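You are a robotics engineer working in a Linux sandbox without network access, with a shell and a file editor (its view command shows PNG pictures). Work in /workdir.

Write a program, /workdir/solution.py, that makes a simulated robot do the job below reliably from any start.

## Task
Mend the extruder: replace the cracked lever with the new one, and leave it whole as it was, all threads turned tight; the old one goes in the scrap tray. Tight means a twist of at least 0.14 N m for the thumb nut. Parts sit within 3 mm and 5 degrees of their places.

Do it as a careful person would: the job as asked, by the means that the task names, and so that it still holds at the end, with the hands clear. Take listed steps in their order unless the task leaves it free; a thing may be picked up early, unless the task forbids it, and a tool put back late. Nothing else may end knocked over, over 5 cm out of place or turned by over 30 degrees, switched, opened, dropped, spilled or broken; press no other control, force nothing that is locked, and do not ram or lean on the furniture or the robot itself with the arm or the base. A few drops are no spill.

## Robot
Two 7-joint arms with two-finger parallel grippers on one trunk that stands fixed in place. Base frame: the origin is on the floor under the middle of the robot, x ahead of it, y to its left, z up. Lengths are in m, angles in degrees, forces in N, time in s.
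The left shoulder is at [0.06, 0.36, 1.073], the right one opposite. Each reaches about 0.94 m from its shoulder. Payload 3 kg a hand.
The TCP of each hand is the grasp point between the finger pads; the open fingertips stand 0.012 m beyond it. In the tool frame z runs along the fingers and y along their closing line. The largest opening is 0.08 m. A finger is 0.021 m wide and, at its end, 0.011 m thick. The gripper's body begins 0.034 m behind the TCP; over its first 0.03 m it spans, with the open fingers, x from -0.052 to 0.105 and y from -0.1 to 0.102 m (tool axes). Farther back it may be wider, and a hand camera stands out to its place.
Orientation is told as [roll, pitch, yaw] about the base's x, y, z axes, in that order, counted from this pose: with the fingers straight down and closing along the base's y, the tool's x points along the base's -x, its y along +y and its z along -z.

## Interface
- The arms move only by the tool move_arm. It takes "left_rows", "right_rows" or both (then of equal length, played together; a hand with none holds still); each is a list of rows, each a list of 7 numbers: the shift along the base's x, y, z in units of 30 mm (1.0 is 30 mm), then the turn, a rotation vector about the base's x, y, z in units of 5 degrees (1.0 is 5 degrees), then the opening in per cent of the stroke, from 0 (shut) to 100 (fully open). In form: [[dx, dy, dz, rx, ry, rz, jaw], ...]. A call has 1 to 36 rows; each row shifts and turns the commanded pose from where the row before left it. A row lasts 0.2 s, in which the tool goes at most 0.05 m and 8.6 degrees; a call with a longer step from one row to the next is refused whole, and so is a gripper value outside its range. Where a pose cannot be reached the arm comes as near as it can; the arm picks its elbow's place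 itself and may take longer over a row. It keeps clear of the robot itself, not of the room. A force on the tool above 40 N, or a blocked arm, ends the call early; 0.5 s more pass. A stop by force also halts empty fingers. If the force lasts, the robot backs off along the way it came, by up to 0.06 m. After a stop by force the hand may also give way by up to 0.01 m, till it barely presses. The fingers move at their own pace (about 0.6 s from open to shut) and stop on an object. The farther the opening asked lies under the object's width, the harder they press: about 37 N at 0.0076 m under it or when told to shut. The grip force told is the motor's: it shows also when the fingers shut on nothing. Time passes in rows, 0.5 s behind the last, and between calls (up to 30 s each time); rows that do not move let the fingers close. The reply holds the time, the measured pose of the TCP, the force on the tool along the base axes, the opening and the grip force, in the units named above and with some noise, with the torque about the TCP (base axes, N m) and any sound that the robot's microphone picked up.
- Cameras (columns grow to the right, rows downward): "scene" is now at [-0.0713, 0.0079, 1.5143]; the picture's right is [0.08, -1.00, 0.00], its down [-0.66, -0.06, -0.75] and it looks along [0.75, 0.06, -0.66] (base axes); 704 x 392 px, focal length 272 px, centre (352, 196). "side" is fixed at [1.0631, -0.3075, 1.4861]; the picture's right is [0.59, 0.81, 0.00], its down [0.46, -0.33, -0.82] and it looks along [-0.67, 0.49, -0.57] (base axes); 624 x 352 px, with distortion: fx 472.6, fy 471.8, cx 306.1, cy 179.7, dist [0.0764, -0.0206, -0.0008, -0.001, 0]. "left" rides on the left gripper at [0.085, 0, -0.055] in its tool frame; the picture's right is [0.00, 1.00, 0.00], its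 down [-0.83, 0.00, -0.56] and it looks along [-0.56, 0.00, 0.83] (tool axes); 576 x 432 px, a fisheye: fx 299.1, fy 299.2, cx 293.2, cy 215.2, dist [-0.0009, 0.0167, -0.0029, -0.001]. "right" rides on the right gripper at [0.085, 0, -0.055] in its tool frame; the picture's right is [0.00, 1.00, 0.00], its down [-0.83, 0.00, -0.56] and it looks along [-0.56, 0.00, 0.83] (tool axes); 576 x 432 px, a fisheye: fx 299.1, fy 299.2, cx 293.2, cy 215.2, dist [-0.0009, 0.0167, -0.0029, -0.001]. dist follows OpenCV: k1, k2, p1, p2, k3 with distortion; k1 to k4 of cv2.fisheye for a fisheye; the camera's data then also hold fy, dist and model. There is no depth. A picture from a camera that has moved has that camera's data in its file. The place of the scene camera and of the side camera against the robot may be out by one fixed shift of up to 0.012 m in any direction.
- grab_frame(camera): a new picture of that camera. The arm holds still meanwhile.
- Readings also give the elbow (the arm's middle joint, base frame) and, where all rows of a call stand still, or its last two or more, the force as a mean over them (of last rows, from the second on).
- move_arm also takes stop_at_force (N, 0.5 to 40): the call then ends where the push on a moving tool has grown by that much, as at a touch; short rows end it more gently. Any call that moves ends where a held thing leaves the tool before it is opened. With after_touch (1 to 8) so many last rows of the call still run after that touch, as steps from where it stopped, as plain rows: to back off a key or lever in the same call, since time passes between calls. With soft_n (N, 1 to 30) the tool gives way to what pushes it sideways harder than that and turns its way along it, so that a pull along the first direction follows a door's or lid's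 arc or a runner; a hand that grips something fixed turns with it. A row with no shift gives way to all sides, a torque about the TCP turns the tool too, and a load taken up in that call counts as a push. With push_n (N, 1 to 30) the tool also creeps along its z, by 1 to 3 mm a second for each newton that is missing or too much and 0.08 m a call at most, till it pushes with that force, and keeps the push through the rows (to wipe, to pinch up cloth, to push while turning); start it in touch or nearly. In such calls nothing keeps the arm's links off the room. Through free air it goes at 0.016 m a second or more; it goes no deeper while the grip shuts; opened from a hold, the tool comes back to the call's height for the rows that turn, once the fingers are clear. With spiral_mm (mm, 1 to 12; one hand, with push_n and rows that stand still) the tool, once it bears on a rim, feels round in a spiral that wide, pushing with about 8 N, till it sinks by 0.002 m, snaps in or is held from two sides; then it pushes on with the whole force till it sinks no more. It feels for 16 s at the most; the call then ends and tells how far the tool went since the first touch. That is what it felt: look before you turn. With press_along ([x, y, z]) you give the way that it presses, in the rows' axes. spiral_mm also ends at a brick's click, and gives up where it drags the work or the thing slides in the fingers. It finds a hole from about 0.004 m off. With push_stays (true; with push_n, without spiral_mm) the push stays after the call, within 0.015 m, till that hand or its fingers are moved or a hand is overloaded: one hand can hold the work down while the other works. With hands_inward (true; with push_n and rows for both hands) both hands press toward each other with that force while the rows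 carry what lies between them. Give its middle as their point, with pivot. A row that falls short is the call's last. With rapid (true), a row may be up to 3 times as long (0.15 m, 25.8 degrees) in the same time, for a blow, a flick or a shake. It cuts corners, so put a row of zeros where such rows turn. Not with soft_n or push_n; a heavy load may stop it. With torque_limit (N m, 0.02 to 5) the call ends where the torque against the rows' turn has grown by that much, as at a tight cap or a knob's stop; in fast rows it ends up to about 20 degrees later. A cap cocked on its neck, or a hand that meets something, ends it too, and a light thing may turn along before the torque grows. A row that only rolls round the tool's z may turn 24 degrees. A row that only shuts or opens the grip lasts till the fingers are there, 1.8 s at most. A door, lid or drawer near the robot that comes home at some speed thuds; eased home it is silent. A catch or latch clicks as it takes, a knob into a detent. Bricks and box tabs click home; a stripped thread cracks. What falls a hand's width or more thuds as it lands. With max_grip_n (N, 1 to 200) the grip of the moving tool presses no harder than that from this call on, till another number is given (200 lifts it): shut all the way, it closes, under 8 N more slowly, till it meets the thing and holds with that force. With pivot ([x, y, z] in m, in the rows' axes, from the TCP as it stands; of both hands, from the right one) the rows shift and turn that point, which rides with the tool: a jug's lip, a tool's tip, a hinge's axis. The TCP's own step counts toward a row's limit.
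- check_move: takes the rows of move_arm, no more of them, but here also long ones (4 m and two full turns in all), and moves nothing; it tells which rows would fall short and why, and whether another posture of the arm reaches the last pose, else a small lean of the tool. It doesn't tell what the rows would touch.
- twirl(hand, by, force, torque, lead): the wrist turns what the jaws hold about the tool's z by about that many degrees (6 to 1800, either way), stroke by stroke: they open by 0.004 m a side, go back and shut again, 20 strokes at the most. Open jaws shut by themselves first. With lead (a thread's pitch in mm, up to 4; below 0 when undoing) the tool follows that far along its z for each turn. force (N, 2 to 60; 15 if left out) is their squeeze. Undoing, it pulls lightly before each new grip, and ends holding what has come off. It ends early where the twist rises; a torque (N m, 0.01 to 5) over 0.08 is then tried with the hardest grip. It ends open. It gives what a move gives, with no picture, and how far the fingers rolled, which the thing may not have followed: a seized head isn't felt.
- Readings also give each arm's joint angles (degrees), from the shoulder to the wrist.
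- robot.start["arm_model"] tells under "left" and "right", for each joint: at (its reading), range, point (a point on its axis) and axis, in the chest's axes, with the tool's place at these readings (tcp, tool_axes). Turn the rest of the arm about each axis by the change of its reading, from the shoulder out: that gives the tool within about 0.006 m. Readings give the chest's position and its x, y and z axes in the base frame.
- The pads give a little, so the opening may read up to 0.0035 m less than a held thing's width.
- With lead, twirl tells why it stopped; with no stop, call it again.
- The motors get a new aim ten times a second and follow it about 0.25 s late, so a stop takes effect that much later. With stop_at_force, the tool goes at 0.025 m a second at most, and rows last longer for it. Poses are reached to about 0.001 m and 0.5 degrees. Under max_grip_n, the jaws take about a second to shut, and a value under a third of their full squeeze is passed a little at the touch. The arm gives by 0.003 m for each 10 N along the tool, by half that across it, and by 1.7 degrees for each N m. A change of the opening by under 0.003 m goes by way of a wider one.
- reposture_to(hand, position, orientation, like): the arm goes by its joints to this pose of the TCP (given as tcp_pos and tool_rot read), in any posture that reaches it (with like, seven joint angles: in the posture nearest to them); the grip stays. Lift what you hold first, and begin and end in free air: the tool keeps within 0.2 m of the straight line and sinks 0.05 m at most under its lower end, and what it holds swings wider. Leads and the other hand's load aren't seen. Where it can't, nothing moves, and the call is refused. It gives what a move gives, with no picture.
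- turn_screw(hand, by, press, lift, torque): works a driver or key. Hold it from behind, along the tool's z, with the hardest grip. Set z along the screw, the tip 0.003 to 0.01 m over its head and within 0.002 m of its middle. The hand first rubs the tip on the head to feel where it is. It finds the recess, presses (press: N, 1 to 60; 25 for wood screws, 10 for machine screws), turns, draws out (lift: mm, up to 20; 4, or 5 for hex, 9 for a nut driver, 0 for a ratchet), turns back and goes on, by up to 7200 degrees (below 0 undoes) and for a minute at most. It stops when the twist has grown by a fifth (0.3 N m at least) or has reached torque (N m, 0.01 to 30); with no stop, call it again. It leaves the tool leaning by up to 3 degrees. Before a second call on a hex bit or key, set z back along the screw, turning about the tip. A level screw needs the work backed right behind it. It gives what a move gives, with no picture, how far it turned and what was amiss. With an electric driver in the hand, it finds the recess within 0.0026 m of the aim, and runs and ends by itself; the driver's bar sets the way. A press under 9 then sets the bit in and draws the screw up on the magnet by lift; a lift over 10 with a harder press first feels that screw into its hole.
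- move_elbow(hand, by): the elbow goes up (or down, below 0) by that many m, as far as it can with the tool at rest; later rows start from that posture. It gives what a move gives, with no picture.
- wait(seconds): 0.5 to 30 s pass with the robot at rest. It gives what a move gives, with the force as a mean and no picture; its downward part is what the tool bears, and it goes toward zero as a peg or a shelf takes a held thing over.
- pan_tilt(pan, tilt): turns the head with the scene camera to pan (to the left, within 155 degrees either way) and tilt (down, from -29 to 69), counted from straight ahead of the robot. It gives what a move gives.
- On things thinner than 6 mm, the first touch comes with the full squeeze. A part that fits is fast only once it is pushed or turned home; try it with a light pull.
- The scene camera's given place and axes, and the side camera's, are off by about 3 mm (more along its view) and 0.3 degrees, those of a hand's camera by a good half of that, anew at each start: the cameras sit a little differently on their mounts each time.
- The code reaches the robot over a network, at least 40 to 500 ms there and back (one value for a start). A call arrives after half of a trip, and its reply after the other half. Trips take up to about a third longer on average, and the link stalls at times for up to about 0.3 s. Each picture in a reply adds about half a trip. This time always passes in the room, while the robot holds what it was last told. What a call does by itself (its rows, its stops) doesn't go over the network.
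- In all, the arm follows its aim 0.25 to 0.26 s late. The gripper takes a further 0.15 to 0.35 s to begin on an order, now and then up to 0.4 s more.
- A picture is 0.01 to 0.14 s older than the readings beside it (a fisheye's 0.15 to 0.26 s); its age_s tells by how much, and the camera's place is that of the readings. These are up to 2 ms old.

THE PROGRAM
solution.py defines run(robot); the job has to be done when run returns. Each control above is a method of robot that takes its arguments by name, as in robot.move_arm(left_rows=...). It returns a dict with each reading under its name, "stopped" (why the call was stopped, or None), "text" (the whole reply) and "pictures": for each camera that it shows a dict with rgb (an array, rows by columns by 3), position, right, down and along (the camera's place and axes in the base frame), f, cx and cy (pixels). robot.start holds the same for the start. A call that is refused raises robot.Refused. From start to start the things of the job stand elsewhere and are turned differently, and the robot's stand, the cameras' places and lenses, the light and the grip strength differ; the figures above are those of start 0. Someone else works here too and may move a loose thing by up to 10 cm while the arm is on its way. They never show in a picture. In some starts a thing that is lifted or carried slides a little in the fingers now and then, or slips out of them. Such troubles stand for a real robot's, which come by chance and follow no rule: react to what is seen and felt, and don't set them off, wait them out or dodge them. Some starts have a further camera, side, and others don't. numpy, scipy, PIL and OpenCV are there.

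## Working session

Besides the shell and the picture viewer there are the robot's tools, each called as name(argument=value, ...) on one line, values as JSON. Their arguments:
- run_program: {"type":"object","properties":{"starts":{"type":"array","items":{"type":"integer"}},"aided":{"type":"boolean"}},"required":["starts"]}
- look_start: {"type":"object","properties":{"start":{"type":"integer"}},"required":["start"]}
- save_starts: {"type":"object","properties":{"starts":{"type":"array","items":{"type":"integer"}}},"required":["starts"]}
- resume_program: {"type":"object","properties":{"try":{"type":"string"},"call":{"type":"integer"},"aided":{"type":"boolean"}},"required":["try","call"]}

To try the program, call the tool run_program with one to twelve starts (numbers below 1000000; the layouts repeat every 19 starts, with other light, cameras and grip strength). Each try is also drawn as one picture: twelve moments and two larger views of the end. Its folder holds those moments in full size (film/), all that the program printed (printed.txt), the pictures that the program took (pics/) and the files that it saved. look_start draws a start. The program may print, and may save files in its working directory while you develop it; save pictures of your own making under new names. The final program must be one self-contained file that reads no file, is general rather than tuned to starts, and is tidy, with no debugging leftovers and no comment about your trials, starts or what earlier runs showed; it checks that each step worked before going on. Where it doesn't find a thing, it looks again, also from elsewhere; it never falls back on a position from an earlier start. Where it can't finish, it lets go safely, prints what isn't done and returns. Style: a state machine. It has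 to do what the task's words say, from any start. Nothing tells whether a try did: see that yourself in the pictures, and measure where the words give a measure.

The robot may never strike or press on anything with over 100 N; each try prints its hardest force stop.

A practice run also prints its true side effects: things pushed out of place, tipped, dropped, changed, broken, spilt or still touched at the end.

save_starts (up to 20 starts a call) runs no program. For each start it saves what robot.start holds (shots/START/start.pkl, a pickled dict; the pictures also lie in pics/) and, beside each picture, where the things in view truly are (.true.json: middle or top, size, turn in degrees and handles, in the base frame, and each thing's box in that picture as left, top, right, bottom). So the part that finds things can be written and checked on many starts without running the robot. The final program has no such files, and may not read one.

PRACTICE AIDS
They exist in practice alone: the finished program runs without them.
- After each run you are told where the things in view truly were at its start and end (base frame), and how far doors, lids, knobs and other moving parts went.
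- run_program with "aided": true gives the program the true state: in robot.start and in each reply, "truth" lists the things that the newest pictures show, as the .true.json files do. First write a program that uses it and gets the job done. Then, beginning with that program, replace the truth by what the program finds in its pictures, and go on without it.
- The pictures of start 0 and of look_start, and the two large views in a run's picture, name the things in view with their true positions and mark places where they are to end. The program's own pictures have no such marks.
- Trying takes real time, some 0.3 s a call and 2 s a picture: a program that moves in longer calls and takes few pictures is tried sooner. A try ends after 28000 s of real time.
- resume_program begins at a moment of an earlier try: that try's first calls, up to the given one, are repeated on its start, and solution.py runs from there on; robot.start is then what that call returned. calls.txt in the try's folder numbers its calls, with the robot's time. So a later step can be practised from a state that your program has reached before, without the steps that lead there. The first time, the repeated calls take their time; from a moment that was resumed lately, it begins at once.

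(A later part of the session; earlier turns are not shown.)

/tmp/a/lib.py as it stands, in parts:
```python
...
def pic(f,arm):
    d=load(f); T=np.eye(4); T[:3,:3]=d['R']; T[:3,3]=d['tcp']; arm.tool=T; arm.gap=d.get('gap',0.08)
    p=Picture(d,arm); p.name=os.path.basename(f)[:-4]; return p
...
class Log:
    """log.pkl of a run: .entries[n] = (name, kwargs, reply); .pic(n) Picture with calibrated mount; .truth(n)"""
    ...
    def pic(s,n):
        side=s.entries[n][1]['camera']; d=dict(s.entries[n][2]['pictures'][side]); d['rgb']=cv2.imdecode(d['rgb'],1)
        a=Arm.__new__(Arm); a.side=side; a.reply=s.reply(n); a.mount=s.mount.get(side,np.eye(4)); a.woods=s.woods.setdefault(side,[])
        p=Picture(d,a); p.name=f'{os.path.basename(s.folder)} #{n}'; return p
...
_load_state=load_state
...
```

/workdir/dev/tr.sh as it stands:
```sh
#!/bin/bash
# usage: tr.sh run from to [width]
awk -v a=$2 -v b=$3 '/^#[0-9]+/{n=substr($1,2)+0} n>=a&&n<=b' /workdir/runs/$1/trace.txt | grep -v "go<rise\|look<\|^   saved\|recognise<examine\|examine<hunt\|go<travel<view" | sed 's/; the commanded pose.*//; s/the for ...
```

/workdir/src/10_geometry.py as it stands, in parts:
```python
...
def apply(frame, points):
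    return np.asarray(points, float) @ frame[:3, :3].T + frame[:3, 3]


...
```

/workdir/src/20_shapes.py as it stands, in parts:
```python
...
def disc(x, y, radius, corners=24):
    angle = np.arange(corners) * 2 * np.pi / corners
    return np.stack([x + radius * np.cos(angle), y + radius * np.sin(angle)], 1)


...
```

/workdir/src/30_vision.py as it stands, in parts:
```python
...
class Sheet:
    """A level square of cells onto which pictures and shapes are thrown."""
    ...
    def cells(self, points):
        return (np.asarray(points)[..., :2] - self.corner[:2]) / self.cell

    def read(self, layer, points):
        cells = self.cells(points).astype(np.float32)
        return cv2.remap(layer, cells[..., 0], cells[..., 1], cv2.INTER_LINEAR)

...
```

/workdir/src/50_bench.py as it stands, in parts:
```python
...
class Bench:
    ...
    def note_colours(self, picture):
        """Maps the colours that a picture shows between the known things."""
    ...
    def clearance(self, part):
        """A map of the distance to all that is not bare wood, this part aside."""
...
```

run_program(starts=[46,63,68,44,66,50], aided=true)

```text
start 46: the program ran to its end; ended at 861 s after 401 calls; force stops 0; side effects: none; picture: runs/036_start46/film.png
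truly, at the start (base frame, m): new lever middle [0.552, -0.028, 0.906], turned -2.0 degrees; extruder cover middle [0.666, 0.084, 0.975], turned -135.0 degrees; thumb nut middle [0.676, 0.116, 0.979], turned -135.0 degrees; thumb nut middle [0.634, 0.074, 0.979], turned -135.0 degrees; cracked lever middle [0.663, 0.062, 0.96], turned -135.0 degrees; scrap tray top [0.72, -0.03, 0.904], turned -135.0 degrees; cleaning cloth middle [0.796, -0.191, 0.901]; glass cleaner bottle trigger middle [0.878, -0.381, 1.08], turned to -0.0 degrees (shut 0.0, open 20.0); scrap tray middle [0.72, -0.03, 0.911], turned -135.0 degrees; glass cleaner bottle middle [0.891, -0.353, 1.012], turned 65.0 degrees; printed cube middle [0.831, -0.032, 0.91], turned 13.0 degrees; printed cube middle [0.873, -0.074, 0.91], turned 50.0 degrees; printed knob middle [0.937, -0.124, 0.913], turned 87.0 degrees; sanding block middle [0.898, -0.007, 0.915], turned -55.0 degrees; printed block middle [0.955, -0.247, 0.917], turned -135.0 degrees
truly, at the end (base frame, m): new lever middle [0.663, 0.062, 0.96], turned -135.0 degrees; extruder cover middle [0.666, 0.084, 0.975], turned -135.0 degrees; drive gear middle [0.663, 0.086, 0.96], turned -135.0 degrees; thumb nut middle [0.676, 0.116, 0.979], turned 160.0 degrees; thumb nut middle [0.634, 0.074, 0.979], turned -71.0 degrees; cracked lever middle [0.721, -0.029, 0.912], turned -135.0 degrees; scrap tray top [0.72, -0.03, 0.904], turned -135.0 degrees
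truly, parts that move: glass cleaner bottle trigger turns from 0 (shut) to 20 (open) degrees: -0 at the start, -0 to -0 on the way, -0 at the end
DROP #156 cracked lever uv [33. 82. 74.]
  found #177 uv [22. 66.  9.] lean 90 
  found #202 uv [48. 59.  9.] lean 90 
DROP #253 cover uv [ 0.  0. 99.]
  found #271 uv [ 0. -0. 75.] lean 0 (0, 0, 67)
DROP #279 thumb nut uv [-30. -16.  99.]
  found #297 uv [-30. -16.  82.] lean 0 (-30, -16, 73)
The extruder is mended.

start 63: the program ran to its end; ended at 285 s after 145 calls; force stops 0; side effects: none; picture: runs/036_start63/film.png
truly, at the start (base frame, m): new lever middle [0.467, -0.15, 0.906], turned -44.0 degrees; extruder cover middle [0.595, -0.058, 0.975], turned -135.0 degrees; drive gear middle [0.593, -0.055, 0.96], turned -135.0 degrees; thumb nut middle [0.605, -0.025, 0.979], turned -135.0 degrees; thumb nut middle [0.563, -0.068, 0.979], turned -135.0 degrees; cracked lever middle [0.592, -0.08, 0.96], turned -135.0 degrees; scrap tray top [0.602, -0.165, 0.904], turned -138.0 degrees; glass cleaner bottle trigger middle [0.807, -0.523, 1.08], turned to -0.0 degrees (shut 0.0, open 20.0); scrap tray middle [0.602, -0.165, 0.911], turned -138.0 degrees; cleaning cloth middle [0.725, -0.332, 0.901]; printed cube middle [0.76, -0.173, 0.91], turned 13.0 degrees; glass cleaner bottle middle [0.82, -0.495, 1.012], turned 65.0 degrees; printed cube middle [0.803, -0.216, 0.91], turned 50.0 degrees; printed knob middle [0.866, -0.265, 0.913], turned 87.0 degrees; sanding block middle [0.827, -0.148, 0.915], turned -55.0 degrees; printed bracket middle [0.866, -0.081, 0.92], turned -61.0 degrees
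truly, at the end (base frame, m): new lever middle [0.467, -0.15, 0.906], turned -44.0 degrees; extruder cover middle [0.595, -0.058, 0.975], turned -135.0 degrees; drive gear middle [0.593, -0.055, 0.96], turned -135.0 degrees; thumb nut middle [0.78, 0.167, 0.91], turned 43.0 degrees; thumb nut middle [0.563, -0.068, 0.979], turned -135.0 degrees; cracked lever middle [0.592, -0.08, 0.96], turned -135.0 degrees; scrap tray top [0.602, -0.165, 0.904], turned -138.0 degrees; scrap tray middle [0.602, -0.165, 0.911], turned -138.0 degrees; cleaning cloth middle [0.725, -0.332, 0.901]; printed cube middle [0.76, -0.173, 0.91], turned 13.0 degrees; printed cube middle [0.803, -0.216, 0.91], turned 50.0 degrees; sanding block middle [0.827, -0.148, 0.915], turned -55.0 degrees
truly, parts that move: glass cleaner bottle trigger turns from 0 (shut) to 20 (open) degrees: -0 at the start, -0 to -0 on the way, -0 at the end
DROP #71 thumb nut uv [-33.  -1. 103.]
NOT FOUND thumb nut
TIME CAP

start 68: the program ran to its end; ended at 860 s after 405 calls; force stops 0; side effects: none; picture: runs/036_start68/film.png
truly, at the start (base frame, m): new lever middle [0.651, 0.08, 0.906], turned -44.0 degrees; extruder cover middle [0.595, 0.013, 0.975], turned -135.0 degrees; drive gear middle [0.593, 0.016, 0.96], turned -135.0 degrees; thumb nut middle [0.605, 0.045, 0.979], turned -135.0 degrees; thumb nut middle [0.563, 0.003, 0.979], turned -135.0 degrees; cracked lever middle [0.592, -0.009, 0.96], turned -135.0 degrees; scrap tray top [0.518, -0.084, 0.904], turned 83.0 degrees; cleaning cloth middle [0.725, -0.261, 0.901]; glass cleaner bottle trigger middle [0.807, -0.452, 1.08], turned to -0.0 degrees (shut 0.0, open 20.0); printed cube middle [0.76,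 -0.103, 0.91], turned 13.0 degrees; scrap tray middle [0.518, -0.084, 0.911], turned 83.0 degrees; printed cube middle [0.803, -0.145, 0.91], turned 50.0 degrees; glass cleaner bottle middle [0.82, -0.424, 1.012], turned 65.0 degrees; sanding block middle [0.827, -0.078, 0.915], turned -55.0 degrees; printed knob middle [0.866, -0.194, 0.913], turned 87.0 degrees; printed block middle [0.884, -0.318, 0.917], turned -135.0 degrees
truly, at the end (base frame, m): new lever middle [0.518, -0.077, 0.91], turned 86.0 degrees; extruder cover middle [0.712, 0.156, 0.908], turned -60.0 degrees; drive gear middle [0.593, 0.016, 0.96], turned -135.0 degrees; thumb nut middle [0.622, 0.078, 0.906], turned -48.0 degrees; thumb nut middle [0.614, 0.075, 0.918], turned -16.0 degrees; cracked lever middle [0.499, -0.08, 0.91], turned -94.0 degrees; scrap tray top [0.515, -0.084, 0.904], turned 83.0 degrees; scrap tray middle [0.515, -0.084, 0.911], turned 83.0 degrees; printed cube middle [0.76, -0.103, 0.91], turned 13.0 degrees; cleaning cloth middle [0.725, -0.261, 0.901]; printed cube middle [0.803, -0.145, 0.91], turned 50.0 degrees; sanding block middle [0.827, -0.078, 0.915], turned -55.0 degrees; printed bracket middle [0.866, -0.011, 0.92], turned -61.0 degrees; printed knob middle [0.866, -0.194, 0.913], turned 87.0 degrees
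truly, parts that move: glass cleaner bottle trigger turns from 0 (shut) to 20 (open) degrees: -0 at the start, -0 to -0 on the way, -0 at the end
Setback (undo the thumb nuts): stopped in row 12 (left hand): the held thing left the tool; the commanded pose
  found #90 uv [-65. -27.   6.] lean 180 
DROP #135 thumb nut uv [ 29. -17.  97.]
  found #153 uv [ -7. -24.  78.] lean 180 
DROP #161 thumb nut uv [-75. -32.  93.]
  found #179 uv [-57. -31.  17.] lean 180 
DROP #262 new lever uv [ 18.  13. 104.]
  found #283 uv [  5. 157.   6.] lean 0 
DROP #295 new lever uv [18. 13. 95.]
  found #315 uv [104.  23.  10.] lean 0 
NOT FOUND new lever
TIME CAP

start 44: the program ran to its end; ended at 918 s after 500 calls; force stops 1, the hardest at 40 N; side effects: none; picture: runs/036_start44/film.png
truly, at the start (base frame, m): new lever middle [0.467, -0.15, 0.906], turned -44.0 degrees; extruder cover middle [0.595, -0.058, 0.975], turned -135.0 degrees; drive gear middle [0.593, -0.055, 0.96], turned -135.0 degrees; thumb nut middle [0.605, -0.025, 0.979], turned -135.0 degrees; thumb nut middle [0.563, -0.068, 0.979], turned -135.0 degrees; cracked lever middle [0.592, -0.08, 0.96], turned -135.0 degrees; scrap tray top [0.602, -0.165, 0.904], turned -138.0 degrees; glass cleaner bottle trigger middle [0.807, -0.523, 1.08], turned to -0.0 degrees (shut 0.0, open 20.0); cleaning cloth middle [0.725, -0.332, 0.901]; scrap tray middle [0.602, -0.165, 0.911], turned -138.0 degrees; glass cleaner bottle middle [0.82, -0.495, 1.012], turned 65.0 degrees; printed cube middle [0.76, -0.173, 0.91], turned 13.0 degrees; printed cube middle [0.803, -0.216, 0.91], turned 50.0 degrees; printed knob middle [0.866, -0.265, 0.913], turned 87.0 degrees; printed block middle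 [0.884, -0.389, 0.917], turned -135.0 degrees; sanding block middle [0.827, -0.148, 0.915], turned -55.0 degrees
truly, at the end (base frame, m): new lever middle [0.592, -0.079, 0.96], turned -136.0 degrees; extruder cover middle [0.596, -0.059, 0.975], turned -135.0 degrees; drive gear middle [0.593, -0.055, 0.96], turned -135.0 degrees; thumb nut middle [0.605, -0.025, 0.979], turned -62.0 degrees; thumb nut middle [0.563, -0.068, 0.979], turned -122.0 degrees; cracked lever middle [0.599, -0.162, 0.91], turned -139.0 degrees; scrap tray top [0.601, -0.165, 0.904], turned -139.0 degrees
truly, parts that move: glass cleaner bottle trigger turns from 0 (shut) to 20 (open) degrees: -0 at the start, -0 to -0 on the way, -0 at the end
DROP #144 cover uv [-16.   4. 109.]
  found #161 uv [ 0. -0. 75.] lean 0 (0, 0, 67)
DROP #208 new lever uv [121. -17.  76.]
  found #228 uv [120. -18.   6.] lean 0 
DROP #345 thumb nut uv [-85. -38.  87.]
  found #366 uv [-85. -35.   6.] lean 0 
DROP #393 thumb nut uv [-85. -35.  36.]
  found #414 uv [-86. -35.   6.] lean 0 
The extruder is mended.

start 66: the program ran to its end; ended at 889 s after 451 calls; force stops 0; side effects: none; picture: runs/036_start66/film.png
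truly, at the start (base frame, m): new lever middle [0.58, 0.118, 0.906], turned -108.0 degrees; extruder cover middle [0.631, 0.048, 0.975], turned -135.0 degrees; thumb nut middle [0.641, 0.081, 0.979], turned -135.0 degrees; thumb nut middle [0.598, 0.038, 0.979], turned -135.0 degrees; cracked lever middle [0.627, 0.026, 0.96], turned -135.0 degrees; scrap tray top [0.639, -0.074, 0.904], turned -143.0 degrees; scrap tray middle [0.639, -0.074, 0.911], turned -143.0 degrees; cleaning cloth middle [0.76, -0.226, 0.901]; glass cleaner bottle trigger middle [0.843, -0.417, 1.08], turned to -0.0 degrees (shut 0.0, open 20.0); printed cube middle [0.796, -0.067, 0.91], turned 13.0 degrees; glass cleaner bottle middle [0.856, -0.389, 1.012], turned 65.0 degrees
truly, at the end (base frame, m): new lever middle [0.628, 0.026, 0.96], turned -135.0 degrees; extruder cover middle [0.631, 0.048, 0.975], turned -135.0 degrees; drive gear middle [0.628, 0.051, 0.96], turned -135.0 degrees; thumb nut middle [0.641, 0.081, 0.979], turned 12.0 degrees; thumb nut middle [0.598, 0.038, 0.979], turned -70.0 degrees; cracked lever middle [0.641, -0.072, 0.91], turned -143.0 degrees; scrap tray top [0.639, -0.074, 0.904], turned -143.0 degrees
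truly, parts that move: glass cleaner bottle trigger turns from 0 (shut) to 20 (open) degrees: -0 at the start, -0 to -0 on the way, -0 at the end
DROP #69 thumb nut uv [-44. -21.  98.]
  found #87 uv [-30. -16.  82.] lean 0 (-30, -16, 73)
DROP #103 thumb nut uv [-74. -29.  92.]
  found #124 uv [-70. -27.   6.] lean 0 
DROP #164 thumb nut uv [ 30. -16.  97.]
  found #182 uv [ 30. -16.  82.] lean 0 (30, -16, 73)
DROP #191 thumb nut uv [ 30. -16.  97.]
  found #209 uv [ 30. -16.  81.] lean 0 (30, -16, 73)
The extruder is mended.

start 50: the program ran to its end; ended at 1988 s after 781 calls; force stops 0; side effects: none; picture: runs/036_start50/film.png
truly, at the start (base frame, m): new lever middle [0.648, 0.071, 0.906], turned 55.0 degrees; extruder cover middle [0.56, -0.023, 0.975], turned -135.0 degrees; drive gear middle [0.557, -0.02, 0.96], turned -135.0 degrees; thumb nut middle [0.57, 0.01, 0.979], turned -135.0 degrees; thumb nut middle [0.528, -0.033, 0.979], turned -135.0 degrees; cracked lever middle [0.557, -0.045, 0.96], turned -135.0 degrees; scrap tray top [0.551, -0.198, 0.904], turned -139.0 degrees; glass cleaner bottle trigger middle [0.772, -0.487, 1.08], turned to -0.0 degrees (shut 0.0, open 20.0); glass cleaner bottle middle [0.785, -0.46, 1.012], turned 65.0 degrees; cleaning cloth middle [0.69, -0.297, 0.901]; scrap tray middle [0.551, -0.198, 0.911], turned -139.0 degrees; printed cube middle [0.767, -0.18, 0.91], turned 50.0 degrees; printed cube middle [0.725, -0.138, 0.91], turned 13.0 degrees; printed knob middle [0.831, -0.23, 0.913], turned 87.0 degrees; printed block middle [0.849, -0.354, 0.917], turned -135.0 degrees; wing nut middle [0.908, -0.542, 1.117], turned -128.0 degrees
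truly, at the end (base frame, m): new lever middle [0.557, -0.045, 0.96], turned -135.0 degrees; extruder cover middle [0.56, -0.022, 0.975], turned -136.0 degrees; thumb nut middle [0.57, 0.01, 0.979], turned 111.0 degrees; thumb nut middle [0.528, -0.033, 0.979], turned -21.0 degrees; cracked lever middle [0.549, -0.196, 0.91], turned -139.0 degrees; scrap tray top [0.551, -0.198, 0.904], turned -139.0 degrees; glass cleaner bottle trigger middle [0.772, -0.487, 1.08], turned to -0.0 degrees (shut 0.0, open 20.0); scrap tray middle [0.551, -0.198, 0.911], turned -139.0 degrees
truly, parts that move: glass cleaner bottle trigger turns from 0 (shut) to 20 (open) degrees: -0 at the start, -0 to -0 on the way, -0 at the end
Setback (fit the new lever): the new lever is not where it was
  found #211 uv [-221.   30.    6.] lean 0 
DROP #221 new lever uv [-50.  18. 104.]
  found #243 uv [-119.   83.   12.] lean 89 
DROP #255 new lever uv [-17.  59. 110.]
  found #276 uv [-22.  49.   7.] lean 89 
  found #303 uv [-20.  46.   9.] lean 90 
  found #328 uv [-14.  54.   6.] lean 180 
  found #353 uv [-12.  59.   6.] lean 180 
  found #378 uv [11. 65.  6.] lean 180 
  found #403 uv [34. 71.  6.] lean 180 
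  found #428 uv [55. 65.  6.] lean 180 
  found #453 uv [69. 62.  6.] lean 180 
  found #478 uv [89. 57.  6.] lean 180 
  found #503 uv [112.  52.   6.] lean 180 
DROP #517 new lever uv [175.  20. 146.]
  found #539 uv [151. -39.   6.] lean 180 
DROP #552 new lever uv [168.  17.  71.]
  found #573 uv [199.  20.   7.] lean 89 
The extruder is mended.
```

```bash
cd /workdir; awk '/^#[0-9]+/{n=substr($1,2)+0} n>=295&&n<=360' runs/036_start68/trace.txt | grep -v "go<rise\|look<\|^   saved\|go<travel<view" | sed 's/; the commanded pose.*//; s/the force on the tool changed by as much as was asked/FORCE/; s/  */ /g' | cut -c1-200 | head -70
```

```text
#295 602.4 R carry<hover<fit n24 d[-101.49 59.95 59.75] r62 | [567.3 -35.2 992.8] [-0.3, 0.0, 44.9] F[-0.14, 0.19, -0.39] T0.02 g11.4/0 j3 22 j7 -7
#296 603.6 R shift<carry<hover n1 d[0. 0. 0.] r0 | [567.3 -35.3 992.8] [-0.3, 0.0, 44.9] F[-0.29, -0.35, 0.15] T0.01 g0.0/31 j3 22 j7 -7
Setback (fit the new lever): inj
Recover
#297 604.8 R shift<set_fingers<recover n1 d[0. 0. 0.] r0 | [567.3 -35.3 992.8] [-0.3, 0.0, 44.9] F[-0.03, -0.13, 0.26] T-0.01 g5.9/0 j3 22 j7 -7
Fit the new lever
 TRUE new lever ((0.537, -0.077, 0.91), 86.0, 0)
 TRUE cracked lever ((0.516, -0.08, 0.91), -96.0, 0)
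 fit examine<hunt<is_known orange q 0.71 e 2.0 at [536.44 -77.13 912.41] yaw 87.4 lean 4.5 moved [-0.19 0.17 -2.24 -3.08 4.17 0.82]
 fit examine<hunt<is_known orange q 0.74 e 2.3 at [536.21 -77.14 909.99] yaw 86.0 lean 10.9 moved [-0.78 0.35 -0.06 0.88 10.86 -0.04]
 fit examine<hunt<is_known orange q 0.70 e 1.9 at [536.4 -77.07 912.53] yaw 87.4 lean 4.5 moved [-0.24 0.22 -2.14 -3.06 4.32 0.9 ]
 fit examine<hunt<is_known orange q 0.75 e 2.4 at [536.24 -77.15 910. ] yaw 86.0 lean 10.6 moved [-0.73 0.34 -0.02 0.84 10.64 -0.05]
 fit examine<hunt<is_known orange q 0.72 e 2.1 at [535.87 -77.13 910.2 ] yaw 86.1 lean 15.0 moved [ 1.22 0.09 -0.18 -1.85 -11.32 0.02]
 fit examine<hunt<is_known orange q 0.66 e 1.6 at [531.8 -76.78 911.15] yaw 86.0 lean 165.9 moved [-0.51 0.21 -3.52 -6.21 18.94 0.38]
 fit examine<hunt<is_known orange q 0.66 e 1.5 at [531.79 -76.78 911.13] yaw 86.1 lean 165.8 moved [-0.51 0.19 -3.64 -6.25 18.9 0.39]
 fit examine<hunt<is_known orange q 0.60 e 1.0 at [531.6 -76.75 911.68] yaw 86.1 lean 162.4 moved [ 1.06 -0.24 -4.35 -3.65 -30.98 0.26]
 fit examine<hunt<is_known orange q 0.62 e 1.2 at [531.59 -76.74 911.69] yaw 86.1 lean 162.5 moved [ 1.02 -0.37 -4.51 -3.03 -30.95 0.26]
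 fit examine<hunt<is_known orange q 0.44 e -0.5 at [530.65 -76.34 915.33] yaw -94.5 lean 44.2 moved [ 0.39 1.63 1.39 -2.73 -1.09 0.16]
 fit examine<hunt<is_known orange q 0.64 e 1.3 at [532.04 -76.79 910.72] yaw 86.1 lean 169.6 moved [-0.62 0.28 0.68 0.81 10.4 -0.04]
 fit examine<hunt<is_known orange q 0.63 e 1.3 at [532.05 -76.78 910.71] yaw 86.1 lean 169.7 moved [-0.61 0.27 0.67 0.72 10.26 -0.03]
 fit examine<hunt<is_known orange q 0.60 e 1.0 at [531.59 -76.77 911.68] yaw 86.1 lean 162.5 moved [ 1. -0.35 -4.6 -3.03 -31.95 0.22]
 fit examine<hunt<is_known orange q 0.45 e -0.4 at [530.69 -76.38 915.53] yaw -94.4 lean 41.6 moved [ 0.01 0.51 0.63 -2.3 -5.07 -0.83]
 fit examine<hunt<is_known orange q 0.36 e -1.3 at [533.52 -76.32 918.24] yaw -94.3 lean 133.6 moved [ 0.12 0.61 1.34 -1.48 -1.32 -0.48]
 fit examine<hunt<is_known orange q 0.40 e -1.0 at [533.88 -76.67 918.14] yaw 85.8 lean 43.1 moved [ 0.44 0.5 1.2 -0.15 2.4 0.2 ]
 fit examine<hunt<is_known orange q 0.50 e -0.0 at [531.11 -76.57 917.36] yaw 86.1 lean 152.7 moved [ 0.1 0.85 0.72 -1.47 -3.67 0.08]
 fit examine<hunt<is_known orange q 0.36 e -1.3 at [533.64 -76.25 918.25] yaw -94.2 lean 135.2 moved [ 0.08 0.88 1.28 -2.28 -1.59 -0.14]
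 fit examine<hunt<is_known orange q 0.28 e -2.1 at [531.59 -76.01 920.11] yaw -94.0 lean 16.0 moved [-0.32 1.31 1.34 -5.64 -5.02 -0.48]
 fit recognise<examine<hunt orange q 0.51 e 0.1 at [535.83 -76.42 914.7 ] yaw 86.3 lean 0.0 moved [-0.8 0.87 0.05 0.04 -0.01 -0.37]
 fit recognise<examine<hunt orange q 0.74 e 2.3 at [537.1 -77.19 910.04] yaw 86.2 lean 0.0 moved [ 0.11 0.3 -0.05 0.01 -0.01 0.1 ]
 fit recognise<examine<hunt orange q 0.51 e 0.1 at [535.84 -76.43 914.7 ] yaw 86.3 lean 0.0 moved [-0.79 0.87 0.03 0.04 -0.01 -0.35]
 fit recognise<examine<hunt orange q 0.74 e 2.3 at [537.09 -77.2 910.03] yaw 86.2 lean 0.0 moved [ 0.12 0.29 -0.06 0.02 -0. 0.1 ]
 fit recognise<examine<hunt orange q 0.75 e 2.4 at [537.1 -77.2 910.04] yaw 86.2 lean 0.0 moved [ 2.44 0.02 -0.05 0.01 -0.01 -0. ]
 fit recognise<examine<hunt orange q 0.47 e -0.3 at [531.54 -76.06 914.72] yaw 86.3 lean 180.0 moved [-0.76 0.94 0.05 0.04 -0.02 -0.29]
 fit recognise<examine<hunt orange q 0.48 e -0.2 at [531.52 -76.01 914.81] yaw 86.3 lean 180.0 moved [-0.77 0.97 0.04 0.02 -0.03 -0.35]
 fit recognise<examine<hunt orange q 0.19 e -2.7 at [531.6 -77.29 913.56] yaw 84.8 lean 90.0 moved [ 1.06 -0.78 0.03 0.02 -0.02 -0.12]
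 fit recognise<examine<hunt orange q 0.17 e -2.9 at [531.87 -77.07 913.54] yaw 85.3 lean 90.0 moved [ 1.3 -0.7 0.01 0.02 -0.01 0.05]
 fit recognise<examine<hunt orange q 0.24 e -2.1 at [531.59 -77.18 910.2 ] yaw -91.4 lean 0.0 moved [1.34 0.79 0.11 0.01 0.04 2.95]
 fit recognise<examine<hunt orange q 0.64 e 1.3 at [532.82 -76.86 910.02] yaw 86.2 lean 180.0 moved [ 0.16 0.21 -0.07 0.01 0. 0.08]
 fit recognise<examine<hunt orange q 0.65 e 1.4 at [532.82 -76.86 910.03] yaw 86.2 lean 180.0 moved [ 0.16 0.19 -0.06 0.01 0. 0.08]
 fit recognise<examine<hunt orange q 0.18 e -2.9 at [532.11 -76.87 913.56] yaw 85.8 lean 90.0 moved [ 1.52 -0.45 0.02 0.03 -0.01 0.5 ]
 fit recognise<examine<hunt orange q 0.29 e -2.0 at [531.52 -76.36 914.89] yaw -93.7 lean 0.0 moved [ 0.84 0.53 -0.02 0.01 -0.03 -0.81]
 fit recognise<examine<hunt orange q 0.23 e -2.6 at [535.46 -75.87 916.77] yaw -93.1 lean 179.9 moved [ 2.07 1.05 -0.13 0.03 -0.08 -0.36]
 fit recognise<examine<hunt orange q 0.21 e -2.6 at [532.71 -76.55 913.69] yaw 87.0 lean 90.0 moved [-0.73 0.62 0.15 -0.02 0.02 1.9 ]
 fit recognise<examine<hunt orange q 0.43 e -0.7 at [531.46 -75.65 916.25] yaw 85.9 lean 179.9 moved [ 0.45 1.77 -0.39 -0. -0.1 -0. ]
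 fit recognise<examine<hunt orange q 0.24 e -2.5 at [535.37 -75.87 916.87] yaw -93.5 lean 179.9 moved [ 1.81 1.27 -0.1 0.02 -0.08 -0.18]
 fit recognise<examine<hunt orange q 0.23 e -2.6 at [530.66 -75.78 918.69] yaw -93.3 lean 0.1 moved [-1.25 1.54 -0.08 -0.01 -0.07 0.08]
 fit recognise<examine<hunt orange q 0.73 e 2.2 at [537.1 -77.19 910.04] yaw 86.2 lean 0.0 moved [ 0.86 -0.04 -0.05 0.02 -0.01 0.13]
 fit recognise<examine<hunt orange q 0.74 e 2.3 at [537.09 -77.19 910.04] yaw 86.2 lean 0.0 moved [ 0.88 -0.05 -0.04 0.02 0.01 0.14]
 plan direct new lever 7.8s cost inf None
 plan stopover new lever 7.4s cost inf None
 plan direct new lever 6.1s cost inf None
#316 683.2 R go<park<use n12 d[-186. -330.1 226.9] r-10 | [ 389.2 -399. 1252.1] [0.0, -0.2, 0.1] F[0.3, -0.4, 0.4] T0.01 g79.8/0 j3 4 j7 -10
#317 686.6 L go<travel<drag n14 d[ 146.08 -474.95 -226.31] r-61 | [ 535.7 -72.3 1026.1] [0.1, 25.1, -60.2] F[-0.1, -0.3, 1.2] T0.02 g0.0/31 j3 21 j7 -9
#318 690.5 L go<travel<drag n6 d[ -0.82 -1.05 -82.75] r0 | [533.6 -74. 941.8] [0.1, 25.1, -60.1] F[0.1, -0.3, 1.0] T0.0 g0.0/31 j3 21 j7 -7
#319 693.0 L shift<drag<right n14 d[ 0. 0. -20.] r0 | [534.9 -74. 931.4] [0.1, 25.0, -60.1] F[-0.1, 0.5, 0.0] T0.03 g0.0/30 j3 20 j7 -7 STOP stopped in row 9 (left hand): FORCE
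 TRUE new lever ((0.538, -0.077, 0.91), 86.0, 0)
#320 695.6 L shift<drag<right n10 d[-30. 0. 0.] r0 | [504.5 -74. 931.1] [0.1, 25.0, -60.1] F[2.0, 0.0, 3.4] T-0.01 g0.0/31 j3 21 j7 -5
#321 696.8 L shift<drag<right n3 d[ 0. 0. 28.] r0 | [504.4 -73.8 958.6] [0.1, 25.0, -60.2] F[0.7, -0.7, 0.5] T-0.01 g0.0/31 j3 22 j7 -6
 TRUE new lever ((0.518, -0.077, 0.91), 86.0, 0)
 TRUE cracked lever ((0.499, -0.08, 0.91), -94.0, 0)
 TRUE scrap tray ((0.515, -0.084, 0.911), 83.0, 0)
 fit examine<hunt<is_known orange q 0.49 e -0.1 at [513.33 -77.43 913.72] yaw -94.1 lean 46.1 moved [-0.08 -0.04 0.52 -0.21 0.38 0.04]
 fit examine<hunt<is_known orange q 0.49 e -0.1 at [513.57 -77.42 915.15] yaw 86.0 lean 116.1 moved [-0.11 0.1 0.27 0.05 6.64 -0.03]
 fit examine<hunt<is_known orange q 0.43 e -0.7 at [516.15 -77.51 916.87] yaw -93.9 lean 132.8 moved [ 0.26 -0. -0.21 0.03 6.53 0.02]
 fit examine<hunt<is_known orange q 0.52 e 0.2 at [514.37 -77.35 917.37] yaw 86.0 lean 87.4 moved [ 0.16 0.01 1.3 0.9 10.25 0.28]
 fit examine<hunt<is_known orange q 0.45 e -0.4 at [514.35 -77.4 917.34] yaw -94.1 lean 92.3 moved [ 0.16 0.05 1.56 0.32 12.2 0.29]
 fit examine<hunt<is_known orange q 0.54 e 0.4 at [516.34 -75.89 915.61] yaw 86.7 lean 7.3 moved [-0.19 1.26 0.91 3.42 9.97 1.15]
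 fit examine<hunt<is_known orange q 0.42 e -0.7 at [516.25 -77.54 916.86] yaw 85.7 lean 46.6 moved [-0.16 0.04 0.57 -0.16 -0.71 0.2 ]
 fit examine<hunt<is_known orange q 0.43 e -0.6 at [516.27 -77.36 916.59] yaw 85.9 lean 45.0 moved [-0.1 0.11 -0.06 -0.32 3.8 0.31]
 fit examine<hunt<is_known orange q 0.48 e -0.2 at [512. -74.97 916.64] yaw 85.9 lean 173.6 moved [-0.36 1.87 2.3 0.99 11.36 0. ]
```

```bash
cd /workdir; dev/tr.sh 036_start50 276 360 170 | grep -v "fit \|raise_elbow" | head -50; cat src/30_vision.py | sed -n 230,389p
```

```text
 plan direct new lever 7.2s cost inf None
 plan stopover new lever 6.3s cost inf None
 plan direct new lever 6.2s cost inf None
#278 608.8 L go<park<use n15 d[-259.4 448.4 227.4] r10 | [ 390. 399.3 1254. ] [-0.3, -0.2, 0.0] F[-0.2, 0.3, -0.4] T0.0 g79.9/0 j7 -1
#279 612.8 R go<travel<drag n12 d[ 217.73 356.65 -227.24] r-30 | [ 605.1 -43.6 1025.1] [0.0, 25.0, -30.4] F[-0.6, 0.3, -0.4] T0.0 g0.0/30 j7 61
#280 617.8 R go<travel<drag n6 d[ 2.93 0.65 -86.8 ] r0 | [609.9 -42.6 939.8] [0.0, 25.0, -29.9] F[0.4, -0.3, 1.3] T-0.04 g0.0/31 j7 60
#281 620.5 R shift<drag<right n14 d[ 0. 0. -20.] r0 | [610.2 -43.4 927.2] [0.0, 25.0, -29.9] F[0.4, -0.9, 0.4] T-0.01 g0.0/30 j7 59 STOP stopped in row 10 (right hand): F
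 TRUE new lever ((0.61, -0.041, 0.908), -133.0, 90)
#282 623.3 R shift<drag<right n10 d[ 15. -25.98 0. ] r0 | [620.6 -67.4 916.6] [0.0, 25.0, -29.9] F[-0.5, 0.2, -0.8] T0.04 g0.0/30 j7 57
#283 624.7 R shift<drag<right n3 d[ 0. 0. 28.] r0 | [619.9 -66.9 944. ] [0.0, 25.0, -29.9] F[0.0, -0.1, 0.5] T0.01 g0.0/30 j7 57
 TRUE new lever ((0.606, -0.042, 0.908), -132.0, 90)
 plan direct new lever 6.8s cost inf None
 plan stopover new lever 7.9s cost inf None
 plan direct new lever 7.7s cost inf None
#305 701.6 R go<travel<drag n8 d[-38.39 -11.08 0.06] r-40 | [ 607.1 -44.9 1025.7] [0.0, 25.0, -30.0] F[-0.2, -0.4, -0.5] T0.0 g0.0/30 j7 51
#306 705.8 R go<travel<drag n6 d[ -0.19 -1.08 -85.47] r-0 | [607.2 -47.7 939. ] [0.0, 25.0, -29.9] F[0.0, 0.0, -0.3] T0.04 g0.0/30 j7 48
#307 708.8 R shift<drag<right n14 d[ 0. 0. -20.] r0 | [607.1 -46.8 927. ] [0.0, 25.0, -29.9] F[-0.4, -0.1, 1.2] T0.0 g0.0/30 j7 48 STOP stopped in row 11 (right hand): FO
#308 711.6 R shift<drag<right n10 d[ 15. -25.98 0. ] r0 | [617.5 -70.8 915.9] [0.0, 25.0, -29.9] F[0.0, 0.7, -0.3] T0.04 g0.0/31 j7 46
#309 713.0 R shift<drag<right n3 d[ 0. 0. 28.] r0 | [617.4 -71.6 942.9] [0.0, 25.0, -29.9] F[-0.3, 0.7, 0.0] T0.0 g0.0/31 j7 46
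 TRUE new lever ((0.608, -0.051, 0.906), -135.0, 180)
 plan direct new lever 7.0s cost inf None
 plan stopover new lever 6.1s cost inf None
 plan direct new lever 6.1s cost inf None
#330 781.2 R go<travel<drag n8 d[-42.56 -5.21 0.06] r-40 | [ 605.1 -49.3 1024.9] [0.2, 25.0, -30.0] F[-0.7, 0.9, 0.1] T0.0 g0.0/20 j7 49
#331 785.4 R go<travel<drag n6 d[ -0.26 0.49 -85.48] r0 | [604.2 -48.7 939.3] [-0.3, 25.2, -30.0] F[0.3, 0.4, 0.9] T0.06 g0.0/20 j7 47
#332 788.4 R shift<drag<right n14 d[ 0. 0. -20.] r0 | [604.5 -48.3 927.1] [-0.2, 25.2, -30.0] F[0.6, -0.1, 0.1] T0.0 g0.0/20 j7 46 STOP stopped in row 11 (right hand): FO
#333 791.1 R shift<drag<right n10 d[ 15. -25.98 0. ] r0 | [617.2 -73.4 921.3] [-0.2, 25.2, -30.0] F[0.2, 0.2, -0.3] T0.01 g0.0/20 j7 44
#334 792.5 R shift<drag<right n3 d[ 0. 0. 28.] r0 | [617. -73.2 949.8] [-0.2, 25.2, -30.0] F[-0.9, 0.6, -0.5] T0.01 g0.0/21 j7 45
 TRUE new lever ((0.61, -0.056, 0.906), -136.0, 180)
 plan direct new lever 5.8s cost inf None
 plan stopover new lever 6.5s cost inf None
 plan direct new lever 7.4s cost inf None
#355 861.6 R go<travel<drag n7 d[-43.47 2.67 -0.54] r-30 | [ 607. -53. 1024.4] [-0.4, 25.0, -30.5] F[-0.2, 0.0, -0.4] T0.0 g0.1/31 j7 49
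#356 866.0 R go<travel<drag n6 d[ -0.17 -0.83 -84.89] r0 | [606.6 -53.7 940.7] [0.0, 25.2, -29.6] F[0.9, 0.3, -0.4] T0.01 g0.1/30 j7 45
#357 869.0 R shift<drag<right n14 d[ 0. 0. -20.] r0 | [606.8 -53.1 927.4] [0.0, 25.2, -29.6] F[0.2, 0.6, -0.6] T0.03 g0.1/30 j7 45 STOP stopped in row 12 (right hand): FO
#358 871.8 R shift<drag<right n10 d[-15. -25.98 0. ] r0 | [591.8 -78.6 927.1] [0.1, 25.1, -29.5] F[1.1, 1.7, 5.5] T0.03 g0.1/30 j7 43
#359 873.2 R shift<drag<right n3 d[ 0. 0. 28.] r0 | [591.6 -79.6 953.2] [0.0, 25.2, -29.6] F[-0.4, -0.4, -1.2] T0.02 g0.1/30 j7 44
        errors = [misses(camera @ place, edges) for camera, edges in zip(cameras, seen)]
        return np.concatenate(errors) + values[6] * EDGE_BIAS

    values = np.zeros(7)
    for reach in reaches:
        place = place_for(values)
        seen = [measure_edges(picture, shape, place, scene + [(shape, place)], reach) for picture in pictures]
        values = settle_values(residuals, values, max(0.5, reach / 4))
    return judge(place_for(values), seen, residuals(values))


def calibrate(arm, pictures, shape, guess, spread):
    """Finds how the arm's camera sits on its mount from several views of a level shape.

    `spread` is that of the shape's guessed place, in mm. Gives the shape's fit.
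    """
    def mount_and_place(values):
        mount = pose(values[:3] * 2 * MM, values[3:6] * 0.3)
        return mount, guess @ flat(*values[6:9] * spread * MM, values[9] * spread * 0.6)

    def residuals(values):
        mount, place = mount_and_place(values)
        errors = [misses(inverse(picture.told @ mount) @ place, edges) for picture, edges in zip(pictures, seen)]
        return np.concatenate(errors) + values[10] * EDGE_BIAS

    values = np.zeros(11)
    arm.mount, place = mount_and_place(values)
    for reach in (12, 8, 4, 2, 2):
        seen = [measure_edges(picture, shape, place, [(shape, place)], reach) for picture in pictures]
        values = settle_values(residuals, values, max(0.5, reach / 4))
        arm.mount, place = mount_and_place(values)
    return judge(place, seen, residuals(values))


# ---------------------------------------------------------------------------
# Finding things that lie anywhere
# ---------------------------------------------------------------------------

class Sheet:
    """A level square of cells onto which pictures and shapes are thrown."""

    def __init__(self, middle, half, cell):
        self.cell, self.count = cell, 2 * round(half / cell) + 1
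        self.corner = np.array(middle, float) - np.array([1, 1, 0]) * (self.count // 2) * cell

    def point(self, column, row):
        return self.corner + np.stack([column, row, np.zeros_like(row)], -1) * self.cell

    def cells(self, points):
        return (np.asarray(points)[..., :2] - self.corner[:2]) / self.cell

    def read(self, layer, points):
        cells = self.cells(points).astype(np.float32)
        return cv2.remap(layer, cells[..., 0], cells[..., 1], cv2.INTER_LINEAR)

    def throw(self, picture, layer):
        rows, columns = np.indices((self.count, self.count))
        return picture.sample(layer * picture.valid, apply(inverse(picture.camera), self.point(columns, rows)))

    def sketch(self, eye, scene, colour=None):
        """Where the things show this colour (or show at all) when seen from the eye."""
        canvas = np.zeros((self.count, self.count), np.uint8)
        pieces = [(apply(place, piece.corners), piece) for shape, place in scene for piece in shape]
        for corners, piece in sorted(pieces, key=lambda entry: entry[0][:, 2].max()):
            stretch = (eye[2] - self.corner[2]) / np.maximum(eye[2] - corners[:, 2:], 0.005)
            outline = np.round(self.cells(eye + (corners - eye) * stretch) * 8).astype(np.int32)
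            cv2.fillConvexPoly(canvas, cv2.convexHull(outline), int(colour in (None, piece.colour)), shift=3)
        return canvas.astype(np.float32)

    def hidden(self, picture, scene):
        """The cells that known things or the fingers hide in this picture."""
        if picture.arm:
            scene = scene + [(picture.fingers, picture.tool)]
        return cv2.dilate(self.sketch(picture.camera[:3, 3], scene), np.ones((3, 3)))


def patches(picture, colour, sheet, area, scene, factor):
    """The middles of the patches of a colour whose area is within a factor of this one, the likeliest first."""
    seen = sheet.throw(picture, picture.share[colour]) * (1 - sheet.hidden(picture, scene))
    mask = cv2.morphologyEx((seen > 0.5).astype(np.uint8), cv2.MORPH_OPEN, np.ones((3, 3)))
    mask = cv2.morphologyEx(mask, cv2.MORPH_CLOSE, np.ones((3, 3)))
    _, _, stats, middles = cv2.connectedComponentsWithStats(mask)
    misfit = np.abs(np.log(stats[1:, cv2.CC_STAT_AREA] * sheet.cell ** 2 / area))
    return [sheet.point(*middles[1 + index]) for index in np.argsort(misfit) if misfit[index] < math.log(factor)]


def likely_places(picture, colour, shape, posture, patch, floor, yaws, scene, count):
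    """The places on the floor near a patch at which a shape in this posture best matches the colour."""
    radius = np.abs(apply(posture, corners_of([piece for piece in shape if piece.colour]))[:, :2]).max()
    inner, outer = (Sheet(patch, radius * share + 0.012, 0.001) for share in (1.4, 2.1))
    shown = outer.throw(picture, np.ones_like(picture.valid)) * (1 - outer.hidden(picture, scene))
    evidence = (2 * outer.throw(picture, picture.share[colour]) - 1) * shown
    found = []
    for yaw in yaws:
        place = flat(patch[0], patch[1], floor, yaw)
        drawn = inner.sketch(picture.camera[:3, 3], [(shape, place @ posture)], colour)
        scores = cv2.matchTemplate(evidence, drawn - 0.5 * (cv2.dilate(drawn, np.ones((7, 7))) - drawn), cv2.TM_CCORR)
        _, score, _, cell = cv2.minMaxLoc(scores)
        shift = (np.array(cell) - (outer.count - inner.count) / 2) * outer.cell
        found.append((score, flat(*shift, 0) @ place))
    best = []
    for _, place in sorted(found, key=lambda entry: -entry[0]):
        if len(best) < count and all(abs(wrap(yaw_of(place) - yaw_of(other))) > 15 for other in best):
            best.append(place)
    return [place @ posture for place in best]


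def votes_for(pictures, colour, points):
    """How well the pictures agree that each of a two-dimensional array of points has a colour."""
    return np.mean([picture.sample(picture.share[colour] * picture.valid, apply(inverse(picture.camera), points))
                    for picture in pictures], 0)


def lumps(pictures, colour, floor, volume, scene):
    """The middles of the lumps of a colour near a point of the floor, those of about this volume first.

    Lumps that known things account for are left out; what has no colour counts as grey.
    """
    grid = floor + np.moveaxis(np.mgrid[0.003:0.1:0.003, -0.15:0.15:0.003, -0.15:0.15:0.003], 0, -1)[..., ::-1]
    filled = np.array([votes_for(pictures, colour, layer) > 0.7 for layer in grid])
    explained = np.zeros(filled.sum())
    for picture in pictures if filled.any() else ():
        pieces, hits = picture.first_hits(unit(apply(inverse(picture.camera), grid[filled])), scene)
        explained += np.array([bool(piece) and (piece.colour or "grey") == colour for piece in pieces])[hits]
    filled[filled] = explained < len(pictures) - 1
    labels, _ = ndimage.label(ndimage.binary_dilation(filled))
    misfit = np.abs(np.log((np.bincount(labels[filled], minlength=1) + 0.01) * 0.003 ** 3 / volume))
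    return [grid[filled & (labels == label)].mean(0) for label in np.argsort(misfit) if misfit[label] < 3]


def likely_poses(pictures, colour, shape, middle, roll, yaws):
    """The leaning poses near a middle in which a shape, so rolled, best fills its colour in the pictures."""
    inner = np.vstack([piece.edges[0][::5] for piece in shape if piece.colour == colour]) - middle_of(shape)
    shifts = middle + 4 * MM * np.array(list(itertools.product((0, -1, 1), repeat=3)))
    turns = [flat(0, 0, 0, yaw) @ pose(turn=(0, pitch, 0)) @ pose(turn=(roll + tilt, 0, 0))
             for pitch in (0, -12, 12, -25, 25, -40, 40, -55, 55, -70, 70)
             for tilt in (0, -20, 20, -40, 40) for yaw in yaws]
    points = np.array([apply(turn, 0.9 * inner) for turn in turns])
    scores = np.array([votes_for(pictures, colour, points + shift).mean(1) for shift in shifts])
    best = []
    for index in np.argsort(-scores.max(0).round(2), kind="stable"):
        if len(best) < 4 and all(angle_between(turns[index], other) > 25 for other in best):
            best.append(flat(*shifts[scores[:, index].argmax()]) @ turns[index] @ flat(*-middle_of(shape)))
    return best


def extruder_in(picture):
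    """The best fit of the closed extruder to a picture, on a bench of unknown height."""
    found = [NO_FIT]
    eye = picture.camera[:3, 3]
    for depth in np.geomspace(0.17, 0.5, 10):
        sheet = Sheet(eye - depth * UP, 1.8 * depth, 0.003)
        for patch in patches(picture, "green", sheet, 4700e-6, [], 1.3)[:2]:
            for guess in likely_places(picture, "green", EXTRUDER, np.eye(4), patch, patch[2] - 0.07,
                                       range(0, 360, 10), [], 1):
                for half_turn in (0, 180):
                    found.append(fit([picture], EXTRUDER, guess @ flat(0, 0, 0, half_turn), [],
                                     (20, 20, 20, 0, 0, 8), reaches=(4, 3, 2)))
    return max(found, key=lambda entry: entry.quality)
```

```bash
cd /workdir; cat > dev/t36.py <<'E'
exec(open('dev/lib.py').read())
ims=[]
for run in ('036_start63','036_start68','036_start50','036_start46'):
    L=Log(run)
    d,s=_load_state(run,int(sorted(glob.glob(f'/workdir/runs/{run}*/state_*.bin'))[1][-8:-4])); b=d['bench']
    b.map=Sheet(b.extruder[:3,3],0.42,0.004); b.seen=np.zeros((b.map.count,)*2); b.showed={c:b.seen.copy() for c in b.showed}
    for k in L.frames[5:8]: b.note_colours(L.pic(k))
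    c=b.clearance(b.nuts[0])
    im=np.dstack([np.clip(c/0.06,0,1)*255, (c>0)*120, b.seen/3*100]).astype(np.uint8)
    im=cv2.resize(im,None,fx=2,fy=2,interpolation=cv2.INTER_NEAREST)
    for spot in disc(0,0,0.3,10):
        p=apply(b.extruder,(*spot,0)); v=b.map.read(c,p[None,None])[0,0]
        cv2.circle(im,(b.map.cells(p)*2).astype(int).tolist(),5,(255,255,255) if v>0.03 else (0,0,255),-1)
    ims.append(im)
cv2.imwrite('v/a.png',np.hstack(ims))
E
python3 dev/t36.py; sed -n 1,87p src/10_geometry.py
```

```text
import collections
import enum
import functools
import heapq
import itertools
import math

import cv2
import numpy as np
from scipy import ndimage
from scipy.spatial import ConvexHull
from scipy.spatial.transform import Rotation

MM = 0.001
UP = np.array([0.0, 0.0, 1.0])
FINGERS_DOWN = np.diag([-1.0, 1.0, -1.0, 1.0])


# ---------------------------------------------------------------------------
# Poses (4 x 4 matrices; lengths in m, angles in degrees)
# ---------------------------------------------------------------------------

def pose(shift=(0, 0, 0), turn=(0, 0, 0)):
    """The pose with this place and this rotation vector."""
    result = np.eye(4)
    result[:3, :3] = cv2.Rodrigues(np.radians(np.array(turn, float)))[0]
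    result[:3, 3] = shift
    return result


def flat(x, y, z, yaw=0.0):
    return pose((x, y, z), (0, 0, yaw))


def inverse(frame):
    result = np.eye(4)
    result[:3, :3] = frame[:3, :3].T
    result[:3, 3] = -frame[:3, :3].T @ frame[:3, 3]
    return result


def apply(frame, points):
    return np.asarray(points, float) @ frame[:3, :3].T + frame[:3, 3]


def raised(frame, height):
    return flat(0, 0, height) @ frame


def unit(vectors):
    return vectors / np.maximum(np.linalg.norm(vectors, axis=-1, keepdims=True), 1e-12)


def wrap(angle):
    return (angle + 180) % 360 - 180


def yaw_of(frame):
    return math.degrees(math.atan2(frame[1, 0], frame[0, 0]))


def lean_of(frame):
    return math.degrees(math.acos(np.clip(frame[2, 2], -1, 1)))


def turn_between(start, end):
    """The rotation vector, in base axes, that turns one pose into the other."""
    return Rotation.from_matrix(end[:3, :3] @ start[:3, :3].T).as_rotvec(degrees=True)


def apart(first, second):
    """The level distance between two poses."""
    return float(np.linalg.norm(first[:2, 3] - second[:2, 3]))


def angle_between(start, end):
    return float(np.linalg.norm(turn_between(start, end)))


def about(point, turn):
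    """The motion that turns things about a point."""
    return flat(*point) @ pose(turn=turn) @ flat(*-np.asarray(point))


def ramp(value, low, high):
    return np.clip((value - low) / (high - low), 0, 1)
```

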